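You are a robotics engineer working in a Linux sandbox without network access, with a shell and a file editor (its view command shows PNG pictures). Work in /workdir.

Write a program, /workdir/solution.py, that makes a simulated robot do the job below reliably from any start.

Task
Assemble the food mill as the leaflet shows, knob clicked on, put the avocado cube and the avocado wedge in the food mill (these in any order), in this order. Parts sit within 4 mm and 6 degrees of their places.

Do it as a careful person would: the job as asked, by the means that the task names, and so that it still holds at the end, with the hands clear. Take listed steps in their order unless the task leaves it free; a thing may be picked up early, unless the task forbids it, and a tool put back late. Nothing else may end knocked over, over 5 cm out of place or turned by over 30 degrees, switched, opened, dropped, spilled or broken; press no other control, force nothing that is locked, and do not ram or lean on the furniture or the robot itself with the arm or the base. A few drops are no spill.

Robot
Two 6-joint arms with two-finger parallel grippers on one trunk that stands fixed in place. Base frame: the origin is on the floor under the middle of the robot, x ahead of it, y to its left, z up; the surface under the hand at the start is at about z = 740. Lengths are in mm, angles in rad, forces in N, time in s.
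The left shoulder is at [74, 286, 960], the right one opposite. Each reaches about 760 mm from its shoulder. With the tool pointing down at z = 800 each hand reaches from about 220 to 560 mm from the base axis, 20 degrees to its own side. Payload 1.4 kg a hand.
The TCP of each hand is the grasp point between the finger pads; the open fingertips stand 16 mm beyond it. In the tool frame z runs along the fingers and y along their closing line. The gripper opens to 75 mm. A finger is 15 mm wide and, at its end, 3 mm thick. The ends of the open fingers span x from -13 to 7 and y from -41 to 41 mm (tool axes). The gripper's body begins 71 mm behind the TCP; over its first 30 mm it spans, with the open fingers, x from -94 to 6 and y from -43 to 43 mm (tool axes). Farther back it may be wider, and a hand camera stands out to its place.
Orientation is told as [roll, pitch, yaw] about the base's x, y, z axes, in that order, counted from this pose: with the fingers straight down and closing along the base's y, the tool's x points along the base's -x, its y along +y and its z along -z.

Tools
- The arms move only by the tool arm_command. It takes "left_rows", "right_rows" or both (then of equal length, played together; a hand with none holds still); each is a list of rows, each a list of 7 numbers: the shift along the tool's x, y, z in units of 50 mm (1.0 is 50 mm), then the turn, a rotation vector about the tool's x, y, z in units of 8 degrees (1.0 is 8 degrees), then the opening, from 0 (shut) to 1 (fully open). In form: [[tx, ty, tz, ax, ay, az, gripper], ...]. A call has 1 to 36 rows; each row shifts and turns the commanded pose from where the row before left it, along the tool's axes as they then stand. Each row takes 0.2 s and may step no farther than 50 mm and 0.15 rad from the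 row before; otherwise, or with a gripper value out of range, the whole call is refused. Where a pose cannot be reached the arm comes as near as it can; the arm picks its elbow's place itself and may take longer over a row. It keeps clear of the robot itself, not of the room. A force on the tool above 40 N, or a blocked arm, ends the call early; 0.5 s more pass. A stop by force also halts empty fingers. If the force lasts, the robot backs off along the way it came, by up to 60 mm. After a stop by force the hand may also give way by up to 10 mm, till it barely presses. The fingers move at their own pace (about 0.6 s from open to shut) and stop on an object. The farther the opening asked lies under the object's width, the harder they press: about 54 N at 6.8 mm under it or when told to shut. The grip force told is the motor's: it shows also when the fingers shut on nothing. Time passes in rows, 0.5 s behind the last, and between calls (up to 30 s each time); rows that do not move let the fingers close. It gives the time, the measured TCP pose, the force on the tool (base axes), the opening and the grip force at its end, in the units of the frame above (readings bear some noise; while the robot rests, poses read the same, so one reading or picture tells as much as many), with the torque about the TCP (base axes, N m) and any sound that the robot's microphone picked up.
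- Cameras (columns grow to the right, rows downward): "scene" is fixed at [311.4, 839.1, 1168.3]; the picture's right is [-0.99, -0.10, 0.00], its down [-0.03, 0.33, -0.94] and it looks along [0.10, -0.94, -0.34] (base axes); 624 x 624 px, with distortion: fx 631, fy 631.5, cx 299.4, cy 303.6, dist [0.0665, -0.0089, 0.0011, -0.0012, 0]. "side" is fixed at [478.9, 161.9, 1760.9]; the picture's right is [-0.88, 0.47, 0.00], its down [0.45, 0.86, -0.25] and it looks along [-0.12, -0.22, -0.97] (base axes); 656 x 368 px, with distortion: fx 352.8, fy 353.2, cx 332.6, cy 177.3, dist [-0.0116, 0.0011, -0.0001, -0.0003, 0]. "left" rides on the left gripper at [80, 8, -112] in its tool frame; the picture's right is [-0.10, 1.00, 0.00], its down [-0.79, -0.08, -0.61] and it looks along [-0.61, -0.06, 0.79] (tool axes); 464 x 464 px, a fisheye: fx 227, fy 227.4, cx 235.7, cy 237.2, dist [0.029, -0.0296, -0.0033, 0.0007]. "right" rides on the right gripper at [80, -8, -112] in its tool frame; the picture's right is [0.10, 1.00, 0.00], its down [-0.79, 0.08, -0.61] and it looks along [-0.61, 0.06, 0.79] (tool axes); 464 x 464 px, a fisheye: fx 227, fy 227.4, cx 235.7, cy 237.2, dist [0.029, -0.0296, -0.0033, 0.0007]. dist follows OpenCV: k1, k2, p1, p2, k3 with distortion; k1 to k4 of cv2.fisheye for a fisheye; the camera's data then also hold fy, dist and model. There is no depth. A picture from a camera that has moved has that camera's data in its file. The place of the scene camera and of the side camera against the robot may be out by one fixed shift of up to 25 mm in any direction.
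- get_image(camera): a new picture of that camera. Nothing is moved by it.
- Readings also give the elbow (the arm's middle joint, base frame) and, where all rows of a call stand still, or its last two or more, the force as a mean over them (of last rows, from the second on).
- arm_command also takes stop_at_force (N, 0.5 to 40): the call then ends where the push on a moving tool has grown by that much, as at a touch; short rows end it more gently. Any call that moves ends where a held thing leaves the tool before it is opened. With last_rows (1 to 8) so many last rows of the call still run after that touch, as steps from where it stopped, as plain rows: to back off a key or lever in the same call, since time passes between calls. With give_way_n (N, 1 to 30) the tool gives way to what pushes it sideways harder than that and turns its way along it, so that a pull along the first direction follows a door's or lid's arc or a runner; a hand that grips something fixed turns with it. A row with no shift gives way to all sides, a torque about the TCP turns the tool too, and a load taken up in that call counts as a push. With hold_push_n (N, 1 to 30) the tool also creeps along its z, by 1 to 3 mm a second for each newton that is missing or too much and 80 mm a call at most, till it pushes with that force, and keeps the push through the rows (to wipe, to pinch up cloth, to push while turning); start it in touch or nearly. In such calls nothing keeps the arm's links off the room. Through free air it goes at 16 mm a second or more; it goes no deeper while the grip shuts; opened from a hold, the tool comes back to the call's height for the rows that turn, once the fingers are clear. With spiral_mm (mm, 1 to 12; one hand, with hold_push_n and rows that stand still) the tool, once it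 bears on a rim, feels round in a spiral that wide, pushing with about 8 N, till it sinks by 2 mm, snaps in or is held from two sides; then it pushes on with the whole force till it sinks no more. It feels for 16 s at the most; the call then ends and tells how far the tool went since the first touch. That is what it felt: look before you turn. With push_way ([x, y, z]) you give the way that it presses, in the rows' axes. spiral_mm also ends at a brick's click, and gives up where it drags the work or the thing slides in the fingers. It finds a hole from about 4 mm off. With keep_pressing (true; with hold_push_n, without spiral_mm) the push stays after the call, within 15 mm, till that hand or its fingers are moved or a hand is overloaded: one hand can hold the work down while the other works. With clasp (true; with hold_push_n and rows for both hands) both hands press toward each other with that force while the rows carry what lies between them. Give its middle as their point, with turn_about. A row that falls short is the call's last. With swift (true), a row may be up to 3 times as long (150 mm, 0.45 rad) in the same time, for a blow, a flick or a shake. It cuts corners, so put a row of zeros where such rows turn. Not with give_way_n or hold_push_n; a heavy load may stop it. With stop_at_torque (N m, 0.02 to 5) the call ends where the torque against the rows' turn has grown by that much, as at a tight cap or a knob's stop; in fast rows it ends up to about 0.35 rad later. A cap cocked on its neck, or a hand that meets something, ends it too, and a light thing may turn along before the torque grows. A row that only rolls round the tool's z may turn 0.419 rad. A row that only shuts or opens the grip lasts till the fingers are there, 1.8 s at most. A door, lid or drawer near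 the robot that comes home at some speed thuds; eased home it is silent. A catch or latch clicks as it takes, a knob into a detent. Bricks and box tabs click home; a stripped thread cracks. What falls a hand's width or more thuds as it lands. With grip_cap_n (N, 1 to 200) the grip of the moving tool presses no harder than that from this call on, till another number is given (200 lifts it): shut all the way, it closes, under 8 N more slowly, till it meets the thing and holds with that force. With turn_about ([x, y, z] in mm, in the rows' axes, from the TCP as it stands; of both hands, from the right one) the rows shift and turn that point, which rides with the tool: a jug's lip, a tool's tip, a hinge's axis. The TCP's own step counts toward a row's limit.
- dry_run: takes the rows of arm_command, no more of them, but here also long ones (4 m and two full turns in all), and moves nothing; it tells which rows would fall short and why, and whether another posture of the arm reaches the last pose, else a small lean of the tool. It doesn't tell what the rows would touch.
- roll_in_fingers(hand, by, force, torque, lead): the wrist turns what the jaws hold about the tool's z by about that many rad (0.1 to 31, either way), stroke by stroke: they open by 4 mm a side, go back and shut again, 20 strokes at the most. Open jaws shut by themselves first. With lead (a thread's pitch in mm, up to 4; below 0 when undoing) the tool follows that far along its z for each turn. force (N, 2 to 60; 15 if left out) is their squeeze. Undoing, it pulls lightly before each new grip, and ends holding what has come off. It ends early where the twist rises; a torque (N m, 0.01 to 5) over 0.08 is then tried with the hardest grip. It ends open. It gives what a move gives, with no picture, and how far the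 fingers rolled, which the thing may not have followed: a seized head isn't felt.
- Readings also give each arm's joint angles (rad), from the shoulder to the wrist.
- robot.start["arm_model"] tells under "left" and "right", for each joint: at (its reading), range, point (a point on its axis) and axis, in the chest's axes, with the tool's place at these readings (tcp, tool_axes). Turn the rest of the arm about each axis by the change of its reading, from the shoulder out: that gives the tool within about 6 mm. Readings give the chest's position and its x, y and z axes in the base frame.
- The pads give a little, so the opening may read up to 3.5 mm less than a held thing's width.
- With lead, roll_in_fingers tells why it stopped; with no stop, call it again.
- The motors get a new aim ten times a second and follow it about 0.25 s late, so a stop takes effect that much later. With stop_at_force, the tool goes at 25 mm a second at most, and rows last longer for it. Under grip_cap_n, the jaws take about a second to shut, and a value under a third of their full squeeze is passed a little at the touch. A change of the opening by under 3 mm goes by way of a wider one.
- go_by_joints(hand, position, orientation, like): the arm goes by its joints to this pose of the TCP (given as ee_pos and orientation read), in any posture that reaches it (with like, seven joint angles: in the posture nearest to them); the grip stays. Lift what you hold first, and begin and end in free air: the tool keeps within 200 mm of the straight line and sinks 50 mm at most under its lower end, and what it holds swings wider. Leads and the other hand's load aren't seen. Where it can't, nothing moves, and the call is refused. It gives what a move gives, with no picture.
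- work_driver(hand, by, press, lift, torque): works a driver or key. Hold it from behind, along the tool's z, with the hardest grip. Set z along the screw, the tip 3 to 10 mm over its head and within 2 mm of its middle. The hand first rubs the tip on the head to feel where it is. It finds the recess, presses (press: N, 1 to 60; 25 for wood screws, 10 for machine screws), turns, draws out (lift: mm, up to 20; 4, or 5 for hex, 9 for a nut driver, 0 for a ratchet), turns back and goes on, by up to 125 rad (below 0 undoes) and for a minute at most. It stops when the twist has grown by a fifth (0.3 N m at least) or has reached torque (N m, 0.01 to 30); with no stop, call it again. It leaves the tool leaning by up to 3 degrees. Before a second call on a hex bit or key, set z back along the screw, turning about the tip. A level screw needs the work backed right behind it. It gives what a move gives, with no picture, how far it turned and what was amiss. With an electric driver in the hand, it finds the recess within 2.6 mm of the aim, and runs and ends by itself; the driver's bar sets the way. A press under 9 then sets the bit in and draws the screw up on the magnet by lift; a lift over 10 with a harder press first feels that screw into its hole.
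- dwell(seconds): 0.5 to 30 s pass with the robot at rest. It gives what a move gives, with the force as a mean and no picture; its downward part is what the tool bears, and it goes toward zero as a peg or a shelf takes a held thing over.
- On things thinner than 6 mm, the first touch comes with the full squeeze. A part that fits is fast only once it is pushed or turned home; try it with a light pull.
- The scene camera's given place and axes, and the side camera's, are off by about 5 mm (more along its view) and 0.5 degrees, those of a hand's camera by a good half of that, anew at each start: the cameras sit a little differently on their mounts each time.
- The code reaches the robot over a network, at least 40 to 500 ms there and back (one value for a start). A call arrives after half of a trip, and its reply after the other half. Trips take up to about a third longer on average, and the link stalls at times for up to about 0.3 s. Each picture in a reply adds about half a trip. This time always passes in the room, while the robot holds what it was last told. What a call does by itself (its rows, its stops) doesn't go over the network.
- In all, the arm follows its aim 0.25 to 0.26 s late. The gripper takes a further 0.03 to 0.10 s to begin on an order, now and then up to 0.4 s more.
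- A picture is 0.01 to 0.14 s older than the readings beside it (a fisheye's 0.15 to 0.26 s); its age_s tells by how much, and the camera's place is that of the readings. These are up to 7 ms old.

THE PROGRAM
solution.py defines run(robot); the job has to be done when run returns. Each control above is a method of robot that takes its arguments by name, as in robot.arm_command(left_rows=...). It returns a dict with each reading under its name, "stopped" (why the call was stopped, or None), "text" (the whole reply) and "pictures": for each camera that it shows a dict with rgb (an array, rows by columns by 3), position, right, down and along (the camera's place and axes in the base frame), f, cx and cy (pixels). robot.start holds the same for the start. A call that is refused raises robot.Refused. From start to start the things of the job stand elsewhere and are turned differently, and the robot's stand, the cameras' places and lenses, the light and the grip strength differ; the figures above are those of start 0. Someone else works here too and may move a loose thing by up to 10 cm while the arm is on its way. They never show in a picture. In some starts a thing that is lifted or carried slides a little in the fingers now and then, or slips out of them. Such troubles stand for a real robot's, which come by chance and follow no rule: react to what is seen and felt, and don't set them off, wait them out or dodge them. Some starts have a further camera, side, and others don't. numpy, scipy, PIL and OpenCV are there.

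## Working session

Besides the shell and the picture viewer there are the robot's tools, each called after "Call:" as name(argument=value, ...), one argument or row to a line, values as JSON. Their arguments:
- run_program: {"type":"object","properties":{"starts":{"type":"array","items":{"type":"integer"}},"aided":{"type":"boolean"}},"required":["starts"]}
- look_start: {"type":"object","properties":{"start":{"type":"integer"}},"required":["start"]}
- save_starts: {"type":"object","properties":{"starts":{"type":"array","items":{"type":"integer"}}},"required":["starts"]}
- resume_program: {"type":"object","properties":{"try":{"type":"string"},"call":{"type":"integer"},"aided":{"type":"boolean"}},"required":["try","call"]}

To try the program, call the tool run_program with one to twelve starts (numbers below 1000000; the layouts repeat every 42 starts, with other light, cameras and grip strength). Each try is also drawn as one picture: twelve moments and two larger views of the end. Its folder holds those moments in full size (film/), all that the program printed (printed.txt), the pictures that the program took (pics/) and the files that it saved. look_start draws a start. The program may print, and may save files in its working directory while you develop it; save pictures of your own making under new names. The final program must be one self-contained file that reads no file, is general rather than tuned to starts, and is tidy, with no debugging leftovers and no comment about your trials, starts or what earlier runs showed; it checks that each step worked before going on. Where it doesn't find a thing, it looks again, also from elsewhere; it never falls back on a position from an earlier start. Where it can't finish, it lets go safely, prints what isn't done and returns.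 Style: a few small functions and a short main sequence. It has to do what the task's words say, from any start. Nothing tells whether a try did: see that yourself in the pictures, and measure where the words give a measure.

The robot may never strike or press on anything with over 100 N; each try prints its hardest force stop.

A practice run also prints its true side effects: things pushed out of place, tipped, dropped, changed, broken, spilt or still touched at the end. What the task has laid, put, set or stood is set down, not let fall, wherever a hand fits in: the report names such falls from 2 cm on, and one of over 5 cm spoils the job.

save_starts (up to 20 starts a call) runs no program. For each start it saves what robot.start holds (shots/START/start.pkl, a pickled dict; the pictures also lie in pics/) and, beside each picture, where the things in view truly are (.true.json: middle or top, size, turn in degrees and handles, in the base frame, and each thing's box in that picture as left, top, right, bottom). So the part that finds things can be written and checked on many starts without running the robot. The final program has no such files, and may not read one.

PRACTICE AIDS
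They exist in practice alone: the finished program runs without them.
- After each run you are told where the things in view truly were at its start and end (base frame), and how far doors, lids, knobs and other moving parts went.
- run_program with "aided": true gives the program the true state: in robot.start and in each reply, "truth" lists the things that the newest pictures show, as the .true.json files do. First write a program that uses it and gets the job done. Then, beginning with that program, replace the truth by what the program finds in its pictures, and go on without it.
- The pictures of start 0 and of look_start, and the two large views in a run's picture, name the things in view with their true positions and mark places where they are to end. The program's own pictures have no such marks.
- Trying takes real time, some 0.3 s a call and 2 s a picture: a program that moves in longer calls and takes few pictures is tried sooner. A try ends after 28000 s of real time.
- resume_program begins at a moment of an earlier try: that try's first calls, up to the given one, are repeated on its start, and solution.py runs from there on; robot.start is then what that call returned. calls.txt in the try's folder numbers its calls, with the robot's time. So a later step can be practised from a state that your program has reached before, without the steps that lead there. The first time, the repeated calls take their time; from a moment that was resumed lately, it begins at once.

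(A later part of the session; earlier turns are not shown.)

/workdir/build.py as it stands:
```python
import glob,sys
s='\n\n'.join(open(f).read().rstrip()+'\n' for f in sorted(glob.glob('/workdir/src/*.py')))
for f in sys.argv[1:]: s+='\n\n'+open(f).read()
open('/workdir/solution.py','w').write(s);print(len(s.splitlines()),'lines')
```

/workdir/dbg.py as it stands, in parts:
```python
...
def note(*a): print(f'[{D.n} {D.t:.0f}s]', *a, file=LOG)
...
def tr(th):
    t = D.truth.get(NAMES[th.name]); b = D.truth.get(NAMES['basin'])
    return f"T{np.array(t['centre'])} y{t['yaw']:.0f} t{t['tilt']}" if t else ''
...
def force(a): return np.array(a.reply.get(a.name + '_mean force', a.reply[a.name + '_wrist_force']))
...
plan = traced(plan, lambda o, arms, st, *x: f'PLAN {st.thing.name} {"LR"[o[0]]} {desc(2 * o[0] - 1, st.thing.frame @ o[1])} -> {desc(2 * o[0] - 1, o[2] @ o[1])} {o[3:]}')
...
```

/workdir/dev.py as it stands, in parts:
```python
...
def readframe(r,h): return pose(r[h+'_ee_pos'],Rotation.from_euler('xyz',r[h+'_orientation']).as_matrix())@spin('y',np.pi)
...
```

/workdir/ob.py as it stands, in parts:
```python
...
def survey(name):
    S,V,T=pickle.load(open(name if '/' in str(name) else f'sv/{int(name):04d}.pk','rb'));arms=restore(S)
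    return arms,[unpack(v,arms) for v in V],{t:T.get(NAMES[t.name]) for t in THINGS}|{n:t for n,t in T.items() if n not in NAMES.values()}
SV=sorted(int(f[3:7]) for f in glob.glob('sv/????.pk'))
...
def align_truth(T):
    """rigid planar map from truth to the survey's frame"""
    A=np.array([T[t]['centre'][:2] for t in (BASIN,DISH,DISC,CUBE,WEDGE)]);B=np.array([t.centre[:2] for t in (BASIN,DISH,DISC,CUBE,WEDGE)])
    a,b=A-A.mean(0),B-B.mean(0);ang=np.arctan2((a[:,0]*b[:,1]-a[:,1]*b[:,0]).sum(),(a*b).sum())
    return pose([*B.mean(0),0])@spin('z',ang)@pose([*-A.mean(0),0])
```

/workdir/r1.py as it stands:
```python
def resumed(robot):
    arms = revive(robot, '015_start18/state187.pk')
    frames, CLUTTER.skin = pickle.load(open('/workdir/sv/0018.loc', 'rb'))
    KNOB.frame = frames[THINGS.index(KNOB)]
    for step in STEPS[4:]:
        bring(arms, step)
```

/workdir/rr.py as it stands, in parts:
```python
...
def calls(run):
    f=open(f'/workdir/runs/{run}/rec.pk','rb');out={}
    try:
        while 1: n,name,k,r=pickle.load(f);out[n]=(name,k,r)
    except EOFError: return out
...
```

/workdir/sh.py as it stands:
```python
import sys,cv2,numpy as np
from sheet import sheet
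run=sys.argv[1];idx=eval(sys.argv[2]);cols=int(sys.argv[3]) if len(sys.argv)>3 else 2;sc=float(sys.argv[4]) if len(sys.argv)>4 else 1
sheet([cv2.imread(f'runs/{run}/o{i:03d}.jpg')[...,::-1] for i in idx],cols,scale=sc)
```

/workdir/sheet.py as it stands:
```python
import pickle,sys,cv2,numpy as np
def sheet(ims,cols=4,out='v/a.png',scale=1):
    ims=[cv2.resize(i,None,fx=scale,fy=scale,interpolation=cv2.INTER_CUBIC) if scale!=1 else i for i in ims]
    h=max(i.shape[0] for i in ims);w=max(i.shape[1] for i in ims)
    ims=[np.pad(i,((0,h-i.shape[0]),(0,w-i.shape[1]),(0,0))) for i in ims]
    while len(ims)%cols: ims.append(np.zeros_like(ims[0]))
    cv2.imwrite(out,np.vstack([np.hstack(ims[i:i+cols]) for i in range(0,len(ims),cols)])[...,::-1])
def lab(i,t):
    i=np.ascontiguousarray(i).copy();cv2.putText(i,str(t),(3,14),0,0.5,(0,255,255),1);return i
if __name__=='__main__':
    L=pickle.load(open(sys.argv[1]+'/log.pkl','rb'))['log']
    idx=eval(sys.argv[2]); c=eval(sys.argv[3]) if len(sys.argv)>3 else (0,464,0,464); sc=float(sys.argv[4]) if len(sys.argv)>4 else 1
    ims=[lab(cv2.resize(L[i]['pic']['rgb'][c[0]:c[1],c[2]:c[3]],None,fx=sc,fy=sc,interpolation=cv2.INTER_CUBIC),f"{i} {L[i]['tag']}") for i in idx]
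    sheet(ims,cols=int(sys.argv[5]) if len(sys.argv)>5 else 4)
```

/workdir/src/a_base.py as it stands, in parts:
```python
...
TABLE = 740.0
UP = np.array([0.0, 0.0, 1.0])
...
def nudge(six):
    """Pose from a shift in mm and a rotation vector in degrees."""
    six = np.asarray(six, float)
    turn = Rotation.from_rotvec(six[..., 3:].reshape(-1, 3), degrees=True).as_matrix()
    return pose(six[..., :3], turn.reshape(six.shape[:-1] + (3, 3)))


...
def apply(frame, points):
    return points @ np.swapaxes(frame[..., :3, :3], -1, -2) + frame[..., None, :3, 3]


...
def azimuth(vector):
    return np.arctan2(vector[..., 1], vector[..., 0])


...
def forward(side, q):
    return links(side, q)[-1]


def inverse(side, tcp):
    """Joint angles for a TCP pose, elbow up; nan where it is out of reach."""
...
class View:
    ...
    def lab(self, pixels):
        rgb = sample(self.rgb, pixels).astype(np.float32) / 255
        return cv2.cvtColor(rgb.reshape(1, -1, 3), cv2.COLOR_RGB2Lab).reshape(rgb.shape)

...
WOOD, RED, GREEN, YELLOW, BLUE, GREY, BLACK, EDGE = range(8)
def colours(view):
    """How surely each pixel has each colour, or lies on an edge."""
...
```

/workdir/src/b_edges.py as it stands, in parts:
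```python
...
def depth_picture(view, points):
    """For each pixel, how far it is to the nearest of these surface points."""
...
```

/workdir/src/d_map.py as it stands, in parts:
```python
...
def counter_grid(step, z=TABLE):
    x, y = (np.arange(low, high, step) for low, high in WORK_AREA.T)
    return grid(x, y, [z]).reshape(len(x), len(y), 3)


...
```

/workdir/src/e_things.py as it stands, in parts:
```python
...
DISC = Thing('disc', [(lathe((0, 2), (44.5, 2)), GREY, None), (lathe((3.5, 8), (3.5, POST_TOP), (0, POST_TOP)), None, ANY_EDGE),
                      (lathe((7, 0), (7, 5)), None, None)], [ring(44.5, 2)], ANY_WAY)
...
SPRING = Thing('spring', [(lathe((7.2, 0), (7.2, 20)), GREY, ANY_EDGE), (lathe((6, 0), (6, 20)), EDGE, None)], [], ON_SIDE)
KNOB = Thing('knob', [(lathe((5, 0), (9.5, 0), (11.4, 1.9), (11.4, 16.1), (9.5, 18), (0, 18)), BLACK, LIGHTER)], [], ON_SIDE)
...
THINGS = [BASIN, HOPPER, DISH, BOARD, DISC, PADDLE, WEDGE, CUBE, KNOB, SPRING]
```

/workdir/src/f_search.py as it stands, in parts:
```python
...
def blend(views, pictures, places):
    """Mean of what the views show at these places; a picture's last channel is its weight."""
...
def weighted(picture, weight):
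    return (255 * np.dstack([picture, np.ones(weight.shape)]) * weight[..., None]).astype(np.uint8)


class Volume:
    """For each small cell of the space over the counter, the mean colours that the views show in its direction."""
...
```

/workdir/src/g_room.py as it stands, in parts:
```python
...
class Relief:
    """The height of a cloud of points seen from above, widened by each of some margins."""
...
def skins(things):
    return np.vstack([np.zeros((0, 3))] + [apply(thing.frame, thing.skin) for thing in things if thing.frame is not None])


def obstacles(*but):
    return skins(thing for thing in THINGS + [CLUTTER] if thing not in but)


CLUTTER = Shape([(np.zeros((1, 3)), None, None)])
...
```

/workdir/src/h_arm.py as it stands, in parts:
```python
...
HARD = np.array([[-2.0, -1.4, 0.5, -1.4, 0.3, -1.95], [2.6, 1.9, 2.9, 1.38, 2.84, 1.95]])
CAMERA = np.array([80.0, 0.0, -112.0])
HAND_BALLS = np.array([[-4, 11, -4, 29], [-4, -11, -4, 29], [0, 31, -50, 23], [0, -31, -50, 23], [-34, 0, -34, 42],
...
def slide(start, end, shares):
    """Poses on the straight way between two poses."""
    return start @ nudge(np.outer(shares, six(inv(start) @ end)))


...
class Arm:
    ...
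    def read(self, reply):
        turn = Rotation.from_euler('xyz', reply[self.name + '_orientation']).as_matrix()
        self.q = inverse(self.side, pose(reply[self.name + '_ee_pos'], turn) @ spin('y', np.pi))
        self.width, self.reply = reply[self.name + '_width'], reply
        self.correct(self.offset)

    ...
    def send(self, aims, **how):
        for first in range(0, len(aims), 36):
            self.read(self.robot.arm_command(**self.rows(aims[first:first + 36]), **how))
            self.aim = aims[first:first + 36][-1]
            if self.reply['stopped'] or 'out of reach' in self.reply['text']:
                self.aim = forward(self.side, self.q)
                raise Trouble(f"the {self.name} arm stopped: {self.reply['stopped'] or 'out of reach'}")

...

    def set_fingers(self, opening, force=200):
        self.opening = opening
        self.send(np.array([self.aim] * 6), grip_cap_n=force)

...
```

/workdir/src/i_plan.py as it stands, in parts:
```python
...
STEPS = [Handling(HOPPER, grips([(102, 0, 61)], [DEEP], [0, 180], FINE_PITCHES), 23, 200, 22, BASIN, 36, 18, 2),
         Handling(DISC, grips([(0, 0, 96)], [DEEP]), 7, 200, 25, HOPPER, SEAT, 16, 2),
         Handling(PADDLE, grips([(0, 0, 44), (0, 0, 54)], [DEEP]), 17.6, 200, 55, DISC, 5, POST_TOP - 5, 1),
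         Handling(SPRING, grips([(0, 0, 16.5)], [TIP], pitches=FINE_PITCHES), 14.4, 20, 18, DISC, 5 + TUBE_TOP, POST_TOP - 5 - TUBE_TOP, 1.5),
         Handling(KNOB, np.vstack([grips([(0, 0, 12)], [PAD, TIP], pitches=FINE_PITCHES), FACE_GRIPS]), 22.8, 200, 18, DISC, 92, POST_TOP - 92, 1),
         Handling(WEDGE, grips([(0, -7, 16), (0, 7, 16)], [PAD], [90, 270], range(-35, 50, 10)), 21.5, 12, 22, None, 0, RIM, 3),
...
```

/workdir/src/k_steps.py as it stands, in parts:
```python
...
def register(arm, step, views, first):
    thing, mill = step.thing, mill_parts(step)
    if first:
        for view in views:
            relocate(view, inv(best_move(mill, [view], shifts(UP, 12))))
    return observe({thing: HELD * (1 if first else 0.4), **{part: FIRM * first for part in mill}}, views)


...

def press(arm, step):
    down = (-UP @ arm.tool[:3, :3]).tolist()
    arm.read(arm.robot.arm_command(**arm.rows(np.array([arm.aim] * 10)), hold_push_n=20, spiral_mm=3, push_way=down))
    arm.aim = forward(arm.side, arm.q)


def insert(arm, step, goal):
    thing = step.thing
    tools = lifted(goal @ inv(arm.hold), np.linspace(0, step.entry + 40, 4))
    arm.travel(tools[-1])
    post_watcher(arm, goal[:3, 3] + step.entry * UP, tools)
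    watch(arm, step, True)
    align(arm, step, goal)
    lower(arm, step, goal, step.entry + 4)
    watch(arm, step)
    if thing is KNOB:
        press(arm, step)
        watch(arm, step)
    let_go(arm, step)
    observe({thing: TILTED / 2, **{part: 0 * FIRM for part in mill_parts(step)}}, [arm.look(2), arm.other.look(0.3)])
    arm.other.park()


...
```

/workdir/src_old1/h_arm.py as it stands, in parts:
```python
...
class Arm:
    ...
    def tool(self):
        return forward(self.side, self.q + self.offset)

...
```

```bash
cd /workdir && cat rr.py | head -20; python3 - <<'E'
import pickle
f=open('runs/017_start18/rec.pk','rb')
while True:
    try: n,name,k,r=pickle.load(f)
    except EOFError: break
    if n in (224,227,230,231):
        print(n,name,{a:(b if 'rows' not in a else len(b)) for a,b in k.items()})
        print('\n'.join(l for l in r['text'].split('\n') if not l.startswith(('right','truth','chest')))[:900])
        print([ (t['name'],t['centre'],t['tilt']) for t in r.get('truth') or [] if t['name'] in('lock knob','coil spring','sieve disc')])
E
python3 sh.py 017_start18 "[8,9,10,11]" 2 1
```

```text
import pickle,sys
def calls(run):
    f=open(f'/workdir/runs/{run}/rec.pk','rb');out={}
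    try:
        while 1: n,name,k,r=pickle.load(f);out[n]=(name,k,r)
    except EOFError: return out
def extra(r): return [l for l in r['text'].split('\n') if not l.split(':')[0].replace('right_','').replace('left_','') in('t','ee_pos','orientation','wrist_force','torque','width','finger_force','joint angles','elbow','chest position','chest axes','mean force','truth') and 'joints allow' not in l]
if __name__=='__main__':
    for n,(name,k,r) in calls(sys.argv[1]).items():
        if name!='get_image' and extra(r): print(n,name,list(k),str(extra(r))[:500])
224 arm_command {'left_rows': 3}
t: 436.7
left_ee_pos: [443.0, 116.0, 889.0]
left_orientation: [-0.035, -0.707, -0.976]
left_wrist_force: [-1.0, 0.7, 3.0]
left_mean force: [-0.62, 0.66, 3.49]
left_torque: [0.0, -0.02, -0.02]
left_width: 22.5
left_finger_force: 59.2
left_joint angles: [0.332, 0.295, 0.0, 1.951, 0.314, 1.14, -0.527]
left_elbow: [153.6, 268.4, 1214.0]
left joints allow a turn about the tool's z of: [1.571, -2.618]
[('sieve disc', [442.0, 104.0, 834.0], 1), ('coil spring', [443.0, 104.0, 866.0], 2), ('lock knob', [444.0, 102.0, 895.0], 7)]
227 arm_command {'left_rows': 10, 'hold_push_n': 20, 'spiral_mm': 3, 'push_way': [0.7222801095226004, -0.009876347074550611, 0.6915301158709455]}
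t: 455.9
left_ee_pos: [443.2, 114.9, 874.8]
left_orientation: [0.068, -0.85, -1.058]
left_wrist_force: [-4.0, 4.0, 14.1]
left_mean force: [-3.1, 3.21, 10.96]
left_torque: [-0.07, -0.15, -0.07]
left_width: 22.5
left_finger_force: 59.2
left_joint angles: [0.318, 0.255, 0.0, 2.161, -0.012, 1.098, -0.524]
left_elbow: [142.0, 272.4, 1214.9]
left joints allow a turn about the tool's z of: [1.571, -2.618]
the left tool went since the first touch: [-1.0, -0.3, -0.8]
[('sieve disc', [443.0, 101.0, 834.0], 2), ('coil spring', [445.0, 100.0, 866.0], 1), ('lock knob', [443.0, 101.0, 887.0], 16)]
230 arm_command {'left_rows': 6, 'grip_cap_n': 200}
t: 458.9
left_ee_pos: [413.3, 127.5, 830.5]
left_orientation: [-0.051, -0.7, -0.967]
left_wrist_force: [1.0, -0.7, -0.8]
left_mean force: [-0.11, 0.53, 2.05]
left_torque: [-0.07, -0.03, 0.0]
left_width: 36.5
left_finger_force: 0.1
left_joint angles: [0.325, 0.321, 0.0, 2.189, 0.066, 1.131, -0.531]
left_elbow: [154.2, 265.4, 1208.8]
left joints allow a turn about the tool's z of: [1.571, -2.618]
[('sieve disc', [442.0, 102.0, 833.0], 0), ('coil spring', [442.0, 103.0, 865.0], 0), ('lock knob', [442.0, 102.0, 886.0], 0)]
231 arm_command {'left_rows': 4}
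t: 460.4
left_ee_pos: [411.6, 128.1, 837.8]
left_orientation: [-0.059, -0.688, -0.962]
left_wrist_force: [0.5, 0.2, -1.0]
left_mean force: [1.1, -0.15, -2.37]
left_torque: [-0.03, 0.0, 0.01]
left_width: 36.5
left_finger_force: 0.1
left_joint angles: [0.326, 0.304, 0.0, 2.169, 0.117, 1.133, -0.531]
left_elbow: [154.2, 268.4, 1211.3]
left joints allow a turn about the tool's z of: [1.571, -2.618]
[('sieve disc', [442.0, 102.0, 833.0], 0), ('coil spring', [442.0, 103.0, 865.0], 0), ('lock knob', [442.0, 102.0, 886.0], 0)]
```

View /workdir/v/a.png

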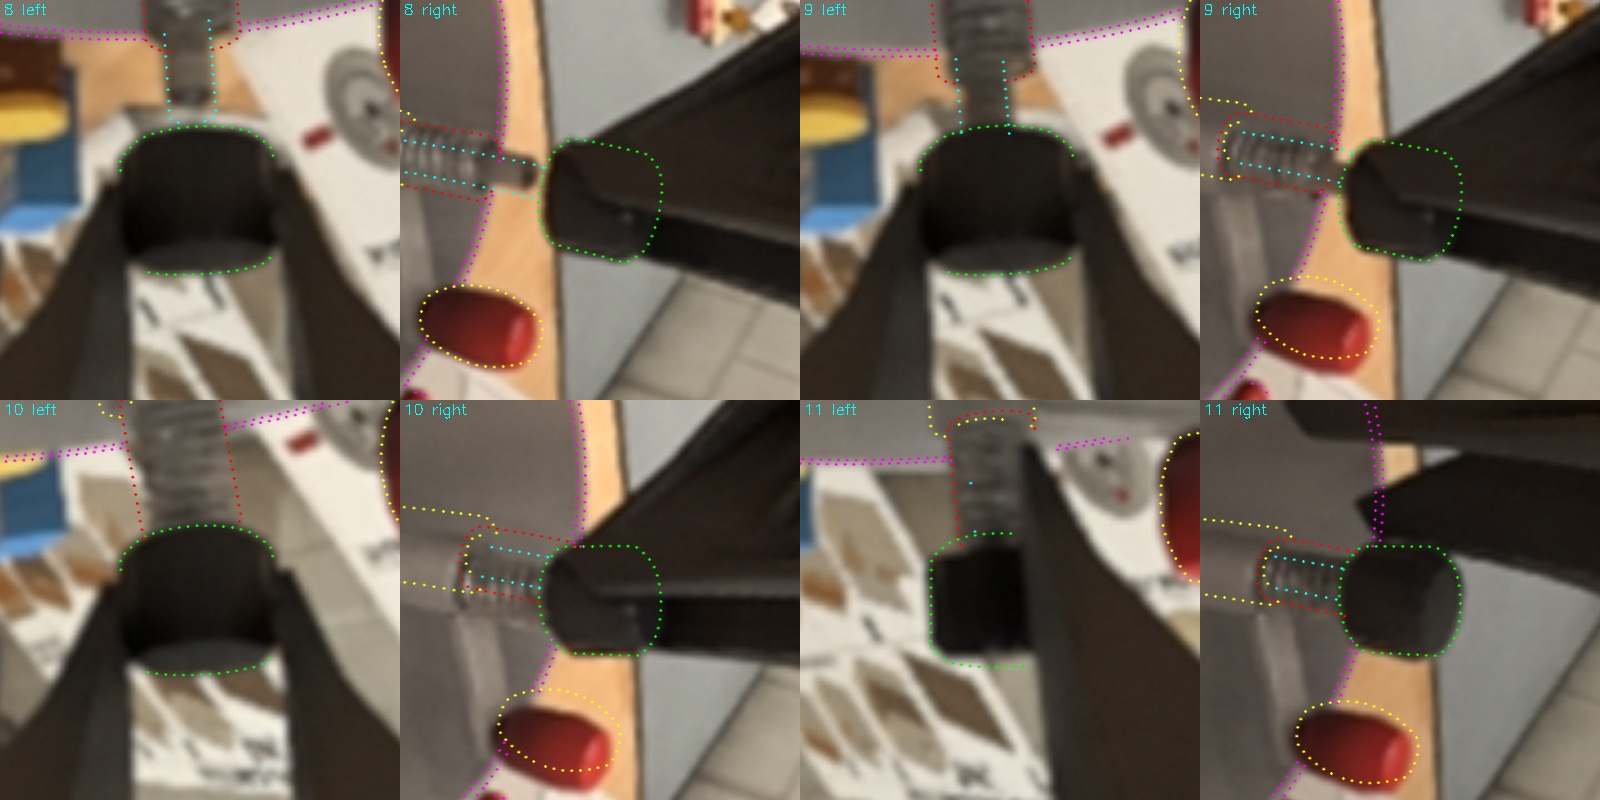

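```bash
cd /workdir && cat > q7.py <<'E'
from ob import *
from rr import calls
X=[];Y=[]
for run in ('015_start3','015_start18','014_start3'):
  C=calls(run);aim={}
  for n,(name,k,r) in C.items():
    if name!='arm_command': continue
    for h,side in (('left',-1),('right',1)):
        F=readframe(r,h)
        if h+'_rows' not in k:
            aim.setdefault(h,F);continue
        if h not in aim: aim[h]=None
        if aim[h] is None: continue
        for row in k[h+'_rows']: aim[h]=aim[h]@nudge(np.array(row[:6])*[50,50,50,8,8,8])
        q=inverse(side,F);qa=inverse(side,aim[h])
        d=forward(side,q+1e-5*np.eye(6));J=np.c_[(d[:,:3,3]-F[:3,3])/1e-5/1000,Rotation.from_matrix(d[:,:3,:3]@F[:3,:3].T).as_rotvec()/1e-5]
        w=np.r_[r.get(h+'_mean force',r[h+'_wrist_force']),r[h+'_torque']]
        X.append(q-qa);Y.append(J@w)
X=np.array(X);Y=np.array(Y);print(len(X))
for i in range(6):
    a=np.polyfit(X[:,i],Y[:,i],1);print(i,a,np.std(Y[:,i]-np.polyval(a,X[:,i])),np.std(Y[:,i]),np.degrees(np.percentile(X[:,i],[5,50,95])))
C=calls('017_start18');F0=readframe(C[230][2],'left');F=readframe(C[227][2],'left');q=inverse(-1,F)
d=forward(-1,q+1e-5*np.eye(6));J=np.c_[(d[:,:3,3]-F[:3,3])/1e-5/1000,Rotation.from_matrix(d[:,:3,:3]@F[:3,:3].T).as_rotvec()/1e-5]
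w=lambda r:np.r_[r['left_wrist_force'],r['left_torque']]
print(J@(w(C[227][2])-w(C[230][2])),q-inverse(-1,F0),J@(w(C[227][2])-w(C[230][2]))/(q-inverse(-1,F0)))
E
python3 q7.py
```

```text
196
0 [13.37 -0.01] 0.1491826214637089 0.15425463944790474 [-0.21  0.01  0.26]
1 [46.02  0.03] 0.5006946035649205 0.6331473986772803 [-0.59 -0.02  0.93]
2 [37.21 -0.04] 0.726518954685822 0.7837816787748205 [-0.71  0.09  0.77]
3 [-3.26 -0.02] 0.5158583277077473 0.5167620525733938 [-0.77 -0.03  1.  ]
4 [2.27 0.01] 0.0672415895564996 0.06835824950168817 [-0.43 -0.01  0.58]
5 [ 4.34 -0.  ] 0.06472172735685082 0.06749823739162138 [-0.33  0.09  0.54]
[-0.81 -5.57 -2.99 -0.79 -0.41 -0.07] [-0.01 -0.07 -0.03 -0.08 -0.03  0.01] [111.85  82.93 114.72   9.99  12.7  -10.23]
```

```bash
cd /workdir && python3 - <<'E'
s=open('src/h_arm.py').read()
s=s.replace("""CAMERA = np.array""","""STIFFNESS = np.array([80e3, 80e3, 80e3, 10e3, 10e3, 10e3])  # N mm / rad
CAMERA = np.array""")
s=s.replace("""    def set_fingers(""","""    def push(self, forces):
        \"\"\"Bear harder on what the hand touches, by each of these forces in turn.\"\"\"
        tips = forward(self.side, self.q + np.vstack([np.zeros(6), 1e-4 * np.eye(6)]))[:, :3, 3]
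        torques = np.asarray(forces) @ (1e4 * (tips[1:] - tips[0])).T
        self.send(forward(self.side, inverse(self.side, self.aim) + torques / STIFFNESS))

    def set_fingers(""")
open('src/h_arm.py','w').write(s)
s=open('src/k_steps.py').read()
s=s.replace("HELD * (1 if first else 0.4)","HELD * (1 if first else 0.4) * [1, 1, 1, 1, min(1, (thing.size / 60) ** 1.5), 1]")
i=s.index('def press(');j=s.index('def insert(')
s=s[:i]+'''def press(arm, step):
    start = arm.aim
    for k in range(8):
        arm.push(np.outer([0.5, 1, 1, 1], -4 * UP))
        note('push', 4 * k + 4, arm.tool[:3, 3], force(arm), tr(KNOB), tr(DISC), tr(SPRING))
    arm.send(slide(arm.aim, start, np.linspace(0.1, 1, 10)))
    note('back', arm.tool[:3, 3], force(arm), tr(KNOB), tr(DISC), tr(SPRING))


'''+s[j:]
open('src/k_steps.py','w').write(s)
E
sed -i 's/STEPS\[4:\]/STEPS[4:5]/' r1.py; python3 build.py dbg.py r1.py
```

```text
1390 lines
```

Call:
resume_program(
  try="015_start18",
  call=187,
  aided=true,
)

```text
start 18: the program ran to its end; ended at 473 s after 58 calls; force stops 0; side effects: none; picture: runs/018_start18/film.png
truly, at the start (base frame, mm): yellow pudding basin middle [440.0, 104.0, 776.0], turned -93.0 degrees; mill hopper middle [346.0, 348.0, 774.0], turned 35.0 degrees; sieve disc middle [523.0, -33.0, 793.0], turned -90.0 degrees; crank paddle middle [405.0, -44.0, 800.0], turned -4.0 degrees; coil spring middle [251.0, -138.0, 750.0], turned -80.0 degrees; lock knob middle [394.0, -195.0, 749.0], turned 38.0 degrees; avocado cube middle [274.0, 77.0, 756.0], turned -122.0 degrees; food mill top [315.0, 326.0, 765.0], turned -55.0 degrees; avocado wedge middle [248.0, 25.0, 756.0], turned -110.0 degrees; blue tasting dish middle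 [261.0, 51.0, 744.0], turned -116.0 degrees; oak peg board middle [393.0, -71.0, 757.0], turned -94.0 degrees; condensed milk tin middle [297.0, -275.0, 773.0], turned -90.0 degrees; sprinkles jar middle [382.0, -275.0, 777.0], turned -90.0 degrees; chocolate tub middle [507.0, -197.0, 767.0], turned -90.0 degrees; vanilla bottle middle [460.0, -283.0, 781.0], turned -90.0 degrees; wafer box middle [540.0, -283.0, 780.0], turned -90.0 degrees
truly, at the end (base frame, mm): yellow pudding basin middle [440.0, 104.0, 776.0], turned -93.0 degrees; mill hopper middle [478.0, 106.0, 810.0], turned 3.0 degrees; sieve disc middle [442.0, 104.0, 833.0], turned -137.0 degrees; crank paddle middle [450.0, 104.0, 834.0], turned 2.0 degrees; coil spring middle [442.0, 104.0, 865.0], turned -70.0 degrees; lock knob middle [442.0, 104.0, 885.0], turned 42.0 degrees; avocado cube middle [274.0, 77.0, 756.0], turned -122.0 degrees; food mill top [440.0, 104.0, 802.0], turned -87.0 degrees; avocado wedge middle [248.0, 25.0, 756.0], turned -110.0 degrees; brown carton left bottom flap middle [310.0, -415.0, 748.0], turned to 0.0 degrees (shut 90.0, open 0.0); condensed milk tin middle [297.0, -275.0, 773.0], turned -90.0 degrees; brown carton front bottom flap middle [306.0, -440.0, 742.0], turned to 0.0 degrees (shut 90.0, open 0.0); sprinkles jar middle [382.0, -275.0, 777.0], turned -90.0 degrees; brown carton left wall middle [400.0, -415.0, 748.0], turned to 2.0 degrees (shut 90.0, open 0.0); brown carton middle [400.0, -440.0, 742.0], turned -90.0 degrees; vanilla bottle middle [460.0, -283.0, 781.0], turned -90.0 degrees
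truly, parts that move: brown carton left bottom flap turns from 90 (shut) to 0 (open) degrees: 0 at the start, 0 to 0 on the way, 0 at the end; brown carton front bottom flap turns from 90 (shut) to 0 (open) degrees: 0 at the start, 0 to 0 on the way, 0 at the end; brown carton left wall turns from 90 (shut) to 0 (open) degrees: 2 at the start, 2 to 2 on the way, 2 at the end
```

```bash
cd /workdir && sed -n '/o4 knob/,$p' runs/018_start18/log.txt | cut -c1-260 | head -75
```

```text
[205 417s] o4 knob moved [-1.1  0.5 -0.2] drift [-0.4 -0.9 -0.2] [0.6 1.  0.5] tilt0.5 rel[  0.1  -1.1 144.9] kno0.59(47)/0.56(42) spr0.13(53)/0.51(45) T[440. 105. 936.] y42 t0
[206 420s]     shift [-1.6  0.6  3. ] z937.2 lag[-0.5 -0.7  2.2] F[-1.4 -0.3  0.6] w22.6
[207 421s]     shift [ 0.4  0.6 -0.4] z922.9 lag[-0.3  0.1  2. ] F[ 0.1 -0.3  1.1] w22.6
[209 421s] o5 knob moved [-0.6  0.5  0.5] drift [-0.5  0.3  0.4] [-0.   0.1  0.1] tilt0.2 rel[  0.8   0.2 120.8] kno0.59(47)/0.77(40) spr0.20(58)/0.43(46) T[441. 106. 912.] y41 t1
[210 424s]     shift [ 0.6 -0.   0. ] z917.1 lag[ 0.4 -0.2  2.6] F[0.3 0.2 1.3] w22.6
[211 425s]     shift [-0.5  0.3 -0.9] z912.2 lag[-0.2  0.2  1.7] F[ 1.6 -0.5  1.2] w22.6
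[213 425s] o6 knob moved [ 0.1  1.6 -0. ] drift [0.2 1.5 0. ] [-0.  0. -0.] tilt0.2 rel[  1.    0.5 109.7] kno0.56(48)/0.78(39) spr0.17(60)/0.41(46) T[441. 106. 901.] y42 t1
[214 428s]     shift [-1.9  1.4 -7.4] z941.4 lag[-1.1  0.6 -5.1] F[-0.8  0.3 -1.9] w22.6
[215 430s]     shift [1.4 0.  7.1] z941.3 lag[0.4 0.7 1.8] F[0.3 0.2 1.4] w22.6
[216 432s]     shift [ 0.9 -0.9  0.5] z923.7 lag[1.2 0.1 2.3] F[0.9 0.2 1.2] w22.6
[218 432s] o7 knob moved [ 0.6  0.2 -0.1] drift [ 0.7  0.1 -0.2] [-0.   0.1 -0. ] tilt0.3 rel[  2.7  -1.8 121.3] kno0.59(47)/0.79(40) spr0.27(58)/0.43(46) T[442. 104. 912.] y42 t1
[219 434s]     shift [-0.9  1.  -1.8] z915.2 lag[0.1 0.4 1.4] F[-0.8  0.4  0.2] w22.6
[220 435s]     shift [ 0.3  0.1 -1. ] z912.0 lag[0.4 0.6 0.5] F[ 1.8 -0.8  0.6] w22.6
[222 435s] o8 knob moved [-0.8 -0.8  0.2] drift [-0.7 -0.9  0.2] [ 0.  -0.1  0. ] tilt0.2 rel[  0.6  -1.6 110.1] kno0.59(47)/0.72(41) spr0.26(60)/0.46(46) T[440. 104. 901.] y42 t1
[223 438s]     shift [-0.6 -0.6  0.3] z906.7 lag[-0.2 -0.3  1.6] F[-0.1  0.1  0.8] w22.6
[224 439s]     shift [ 0.6 -0.5  4. ] z903.7 lag[ 0.3 -0.8  5.6] F[-0.2  0.5  2.8] w22.6
[225 441s] TEXT heard: snap
[225 441s]     shift [ 0.8 -0.6  2.9] z896.0 lag[ 1.  -1.5  8.4] F[1.  0.1 5.6] w22.6
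[227 441s] o9 knob moved [-1.   1.  -0.3] drift [-1.1  1.  -0.2] [-0.3  0.2 -0. ] tilt0.5 rel[ 1.1 -1.  93.6] kno0.62(49)/0.63(39) spr0.36(51)/0.44(35) T[441. 104. 885.] y42 t1
[228 443s] push 4 [455.2  99.8 895.3] [-2.1  0.6  7.6] T[441. 104. 885.] y42 t1 T[441. 104. 833.] y-137 t0 T[442. 105. 865.] y-70 t1
[229 445s] push 8 [455.5 100.4 894.7] [-0.2  0.9 12.6] T[441. 104. 885.] y42 t1 T[441. 104. 833.] y-137 t0 T[442. 105. 865.] y-70 t1
[230 446s] push 12 [455.4 101.  894.4] [-1.9  1.4 15.9] T[441. 104. 885.] y42 t1 T[441. 104. 833.] y-137 t0 T[442. 105. 865.] y-70 t1
[231 448s] push 16 [455.  101.1 893.7] [-2.9  2.3 19.1] T[441. 104. 885.] y42 t1 T[441. 104. 833.] y-137 t0 T[442. 105. 865.] y-70 t1
[232 449s] push 20 [453.  102.6 888.7] [-3.   2.  21.8] T[441. 104. 885.] y42 t1 T[441. 104. 833.] y-137 t0 T[442. 105. 865.] y-70 t1
[233 451s] push 24 [451.6 103.4 886.7] [-2.3  2.2 25.4] T[441. 104. 885.] y42 t1 T[442. 104. 833.] y-137 t0 T[442. 105. 865.] y-70 t1
[234 452s] push 28 [451.5 104.2 886.3] [-3.3  2.4 28.8] T[442. 104. 885.] y42 t1 T[442. 104. 833.] y-137 t0 T[442. 104. 865.] y-70 t1
[235 454s] push 32 [451.3 104.9 886. ] [-4.3  2.4 32. ] T[442. 104. 885.] y42 t1 T[442. 104. 833.] y-137 t0 T[442. 104. 865.] y-70 t1
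[236 456s] back [455.4  98.7 895.8] [-2.7  1.7  0.7] T[442. 104. 885.] y42 t1 T[442. 104. 833.] y-137 t0 T[442. 105. 865.] y-70 t1
[238 456s] o10 knob moved [0.3 0.9 0.1] drift [0.2 1.  0.1] [-0.4  0.2 -0. ] tilt1.3 rel[ 1.3 -1.3 93.5] kno0.57(49)/0.72(40) spr0.35(53)/0.34(35) T[442. 104. 885.] y42 t1
[239 460s]   fingers 36.4 0.1N
[240 461s]     shift [-1.7  1.4 -9.2] z897.6 lag[-0.7  0.  -1.6] F[-0.5 -0.2 -0.6] w36.4
[241 463s]     shift [ 0.2  0.4 -3.3] z924.6 lag[-0.1  0.3 -4.9] F[-0.3  0.5 -1.6] w36.4
[243 463s] o11 knob moved [ 0.  -0.1 -0.1] drift [ 1.3 -0.9 -0.2] [-0.2  0.3 -0. ] tilt1.1 rel[ 1.  -1.1 93.4] kno0.86(78)/0.93(59) spr0.30(45)/0.27(33) T[442. 104. 885.] y42 t0
```

```bash
cd /workdir && cat > t21.py <<'E'
# offline planner test
from ob import *
from multiprocessing import Pool
def load(n):
    arms,V,T=survey(n);fr,CLUTTER.skin=pickle.load(open(f'sv/{n:04d}.loc','rb'))
    for t,f in zip(THINGS,fr): t.frame=f
    for a in arms: a.usual_offset=a.offset;a.sight=[v for v in V if v.arm is a][0]
    return arms,V,T
def desc(tool): return f"h{np.degrees(azimuth(-tool[:3, 0])):.0f}p{np.degrees(np.arctan2(-tool[2, 0], -tool[2, 2])):.0f}"
def job(n):
    cv2.setNumThreads(1);arms,V,T=load(n);out=f'{n:4d}';t0=time.time()
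    for st in STEPS:
        goals,costs=(seat_goals if st.base else avocado_goals)(arms,st);out+=' | '+st.thing.name.split()[-1][:3]
        for k in range(3):
            try: side,grip,goal,final,cost=plan(arms,st,goals,costs)
            except Exception as e: out+=f' FAIL({costs.min():.1f})';st.thing.frame=goals[0];break
            out+=f" {'LR'[side]}{desc(goal@grip)} {cost:.1f}"+('' if final else '>');st.thing.frame=goal
            if final: break
    return out+f' {time.time()-t0:.0f}s'
if __name__=='__main__':
    with Pool(2) as p:
        for l in p.imap(job,[int(a) for a in sys.argv[1:]] or SV): print(l,flush=True)
E
export OMP_NUM_THREADS=1 OPENBLAS_NUM_THREADS=1; python3 t21.py
cat > q8.py <<'E'
from t21 import *
def showrelief(R,T={},M=np.eye(4)):
    h=R.layers[...,0];im=cv2.applyColorMap(np.clip((h-740)*2.2,0,255).astype(np.uint8),cv2.COLORMAP_JET)[...,::-1].copy()
    for n,t in T.items():
        if isinstance(n,str) and 'size' in t and 'centre' in t and t['size'][0]<100:
            c=apply(M,np.array([t['centre']],float))[0]
            cv2.circle(im,(int((c[1]-R.low[1])/1.5),int((c[0]-R.low[0])/1.5)),int(t['size'][0]/3),(255,255,255),1)
    return im[::-1,::-1]
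if __name__=='__main__':
  ims=[]
  for n in [int(a) for a in sys.argv[1:]] or SV:
    arms,V,T=load(n);R=Relief(np.vstack([obstacles(),[[150,-520,740],[760,520,740]]]))
    ims.append(lab(cv2.resize(showrelief(R,T,align_truth(T)),None,fx=.62,fy=.62,interpolation=cv2.INTER_AREA),str(n)))
  sheet(ims,4 if len(ims)>9 else 3)
E
python3 q8.py
```

```text
   3 | hop Lh20p15 0.1 | dis Rh20p40 0.0 | pad Rh-0p30 0.4 | spr Lh-70p45 0.4 | kno Lh-50p30 0.0 | wed FAIL(2.9) | cub FAIL(0.3) 9s
   6 | hop FAIL(0.0) | dis Lh-60p40 0.0 | pad Lh-10p20 0.5 | spr Lh-60p40 0.4 | kno Lh70p-30 0.7 | wed Lh-90p-12 18.6 | cub FAIL(0.9) 9s
  18 | hop Lh-0p35 0.0 | dis Lh-50p50 0.0 | pad Lh-0p30 0.4 | spr Lh-70p25 0.4 | kno Lh-60p40 0.1 | wed Lh-82p-5 8.1> Lh-0p1 3.9 | cub Rh85p5 6.7> Lh-90p25 1.1 6s
  47 | hop Rh70p60 0.0 | dis Lh-60p40 0.0 | pad Lh-0p30 0.4 | spr Rh30p50 0.4 | kno FAIL(0.0) | wed Lh-0p-2 5.5 | cub Rh90p25 2.7 10s
  50 | hop Lh-80p10 0.0 | dis Rh-10p30 0.0 | pad Lh-60p50 3.4 | spr Lh-70p45 0.4 | kno Rh20p70 5.7 | wed Rh77p-5 10.5> Rh-15p11 3.5 | cub Rh-53p-25 7.3> Lh-105p15 2.9 7s
  51 | hop Lh-70p5 0.0 | dis Rh30p40 0.0 | pad Rh30p70 3.4 | spr Rh10p35 0.4 | kno Rh20p50 0.6 | wed Lh-105p9 6.4 | cub Rh-15p25 5.1 6s
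  58 | hop Lh30p15 0.0 | dis Lh-60p40 0.0 | pad FAIL(0.4) | spr Lh-50p45 0.4 | kno Lh-0p30 0.0 | wed FAIL(3.2) | cub Rh15p25 1.7 8s
  59 | hop Lh-40p10 1.5 | dis Rh10p30 0.0 | pad Rh90p28 10.8> Lh-20p50 6.4 | spr Rh-0p40 0.8 | kno Rh-10p25 0.0 | wed Rh90p22 6.2 | cub Rh15p5 5.4 7s
  65 | hop Lh-80p10 0.0 | dis Rh-0p40 0.0 | pad FAIL(0.0) | spr FAIL(0.4) | kno Rh0p40 0.1 | wed Rh-0p1 3.6 | cub Rh75p15 2.5 10s
  67 | hop Lh40p20 0.4 | dis Lh-20p20 0.0 | pad Rh30p60 3.8 | spr Rh20p40 0.4 | kno Rh40p35 0.1 | wed Lh45p-12 6.9 | cub FAIL(0.4) 7s
  69 | hop FAIL(0.0) | dis Rh10p50 0.0 | pad Rh30p40 3.6 | spr Lh-60p45 0.4 | kno Rh10p40 0.1 | wed Lh-75p49 7.6 | cub Rh-0p25 3.4 5s
  73 | hop Lh-0p15 0.0 | dis Rh20p40 0.0 | pad Rh80p70 3.7 | spr Rh50p15 0.7 | kno Rh-0p25 0.0 | wed FAIL(2.8) | cub Lh-90p30 5.7 9s
  77 | hop Lh-60p15 0.2 | dis Rh-0p50 0.0 | pad Rh-0p30 0.4 | spr Rh30p45 0.8 | kno Rh10p50 0.7 | wed Rh90p29 4.7 | cub Rh-90p-5 8.7 6s
  86 | hop FAIL(0.0) | dis Rh40p40 0.0 | pad Rh10p40 0.4 | spr Lh-60p50 2.2 | kno Lh-40p30 0.0 | wed Rh-48p-15 10.6> Lh-30p11 6.6 | cub Rh45p35 3.8 6s
 126 | hop Lh-70p35 5.3 | dis Rh-10p30 0.0 | pad Rh20p50 3.4 | spr Rh150p-40 1.6 | kno Lh-70p40 0.2 | wed Rh99p-15 6.6> Rh45p11 2.6 | cub Rh-63p-25 5.9> Lh-45p30 1.1 6s
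```

View /workdir/v/a.png

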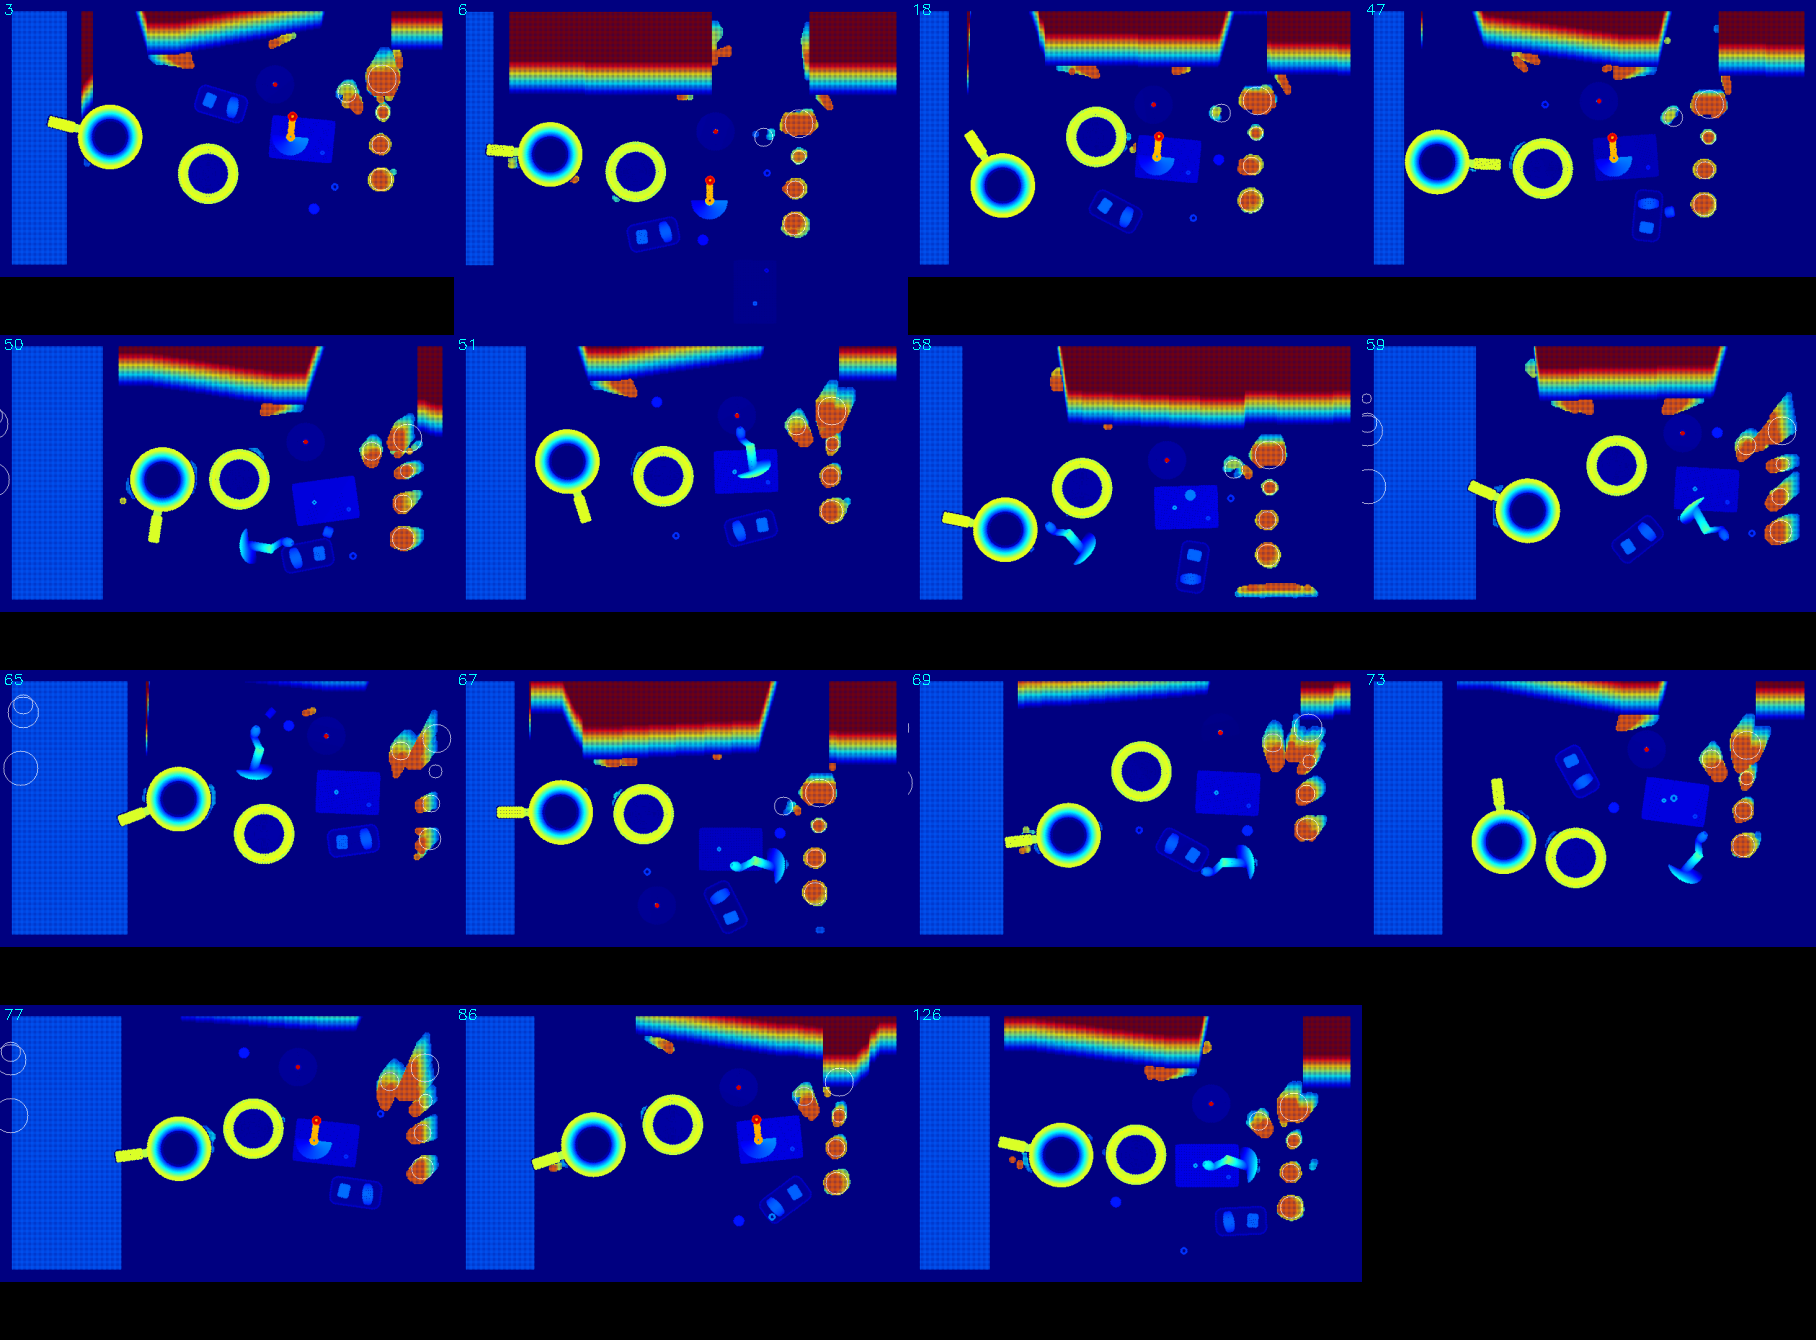

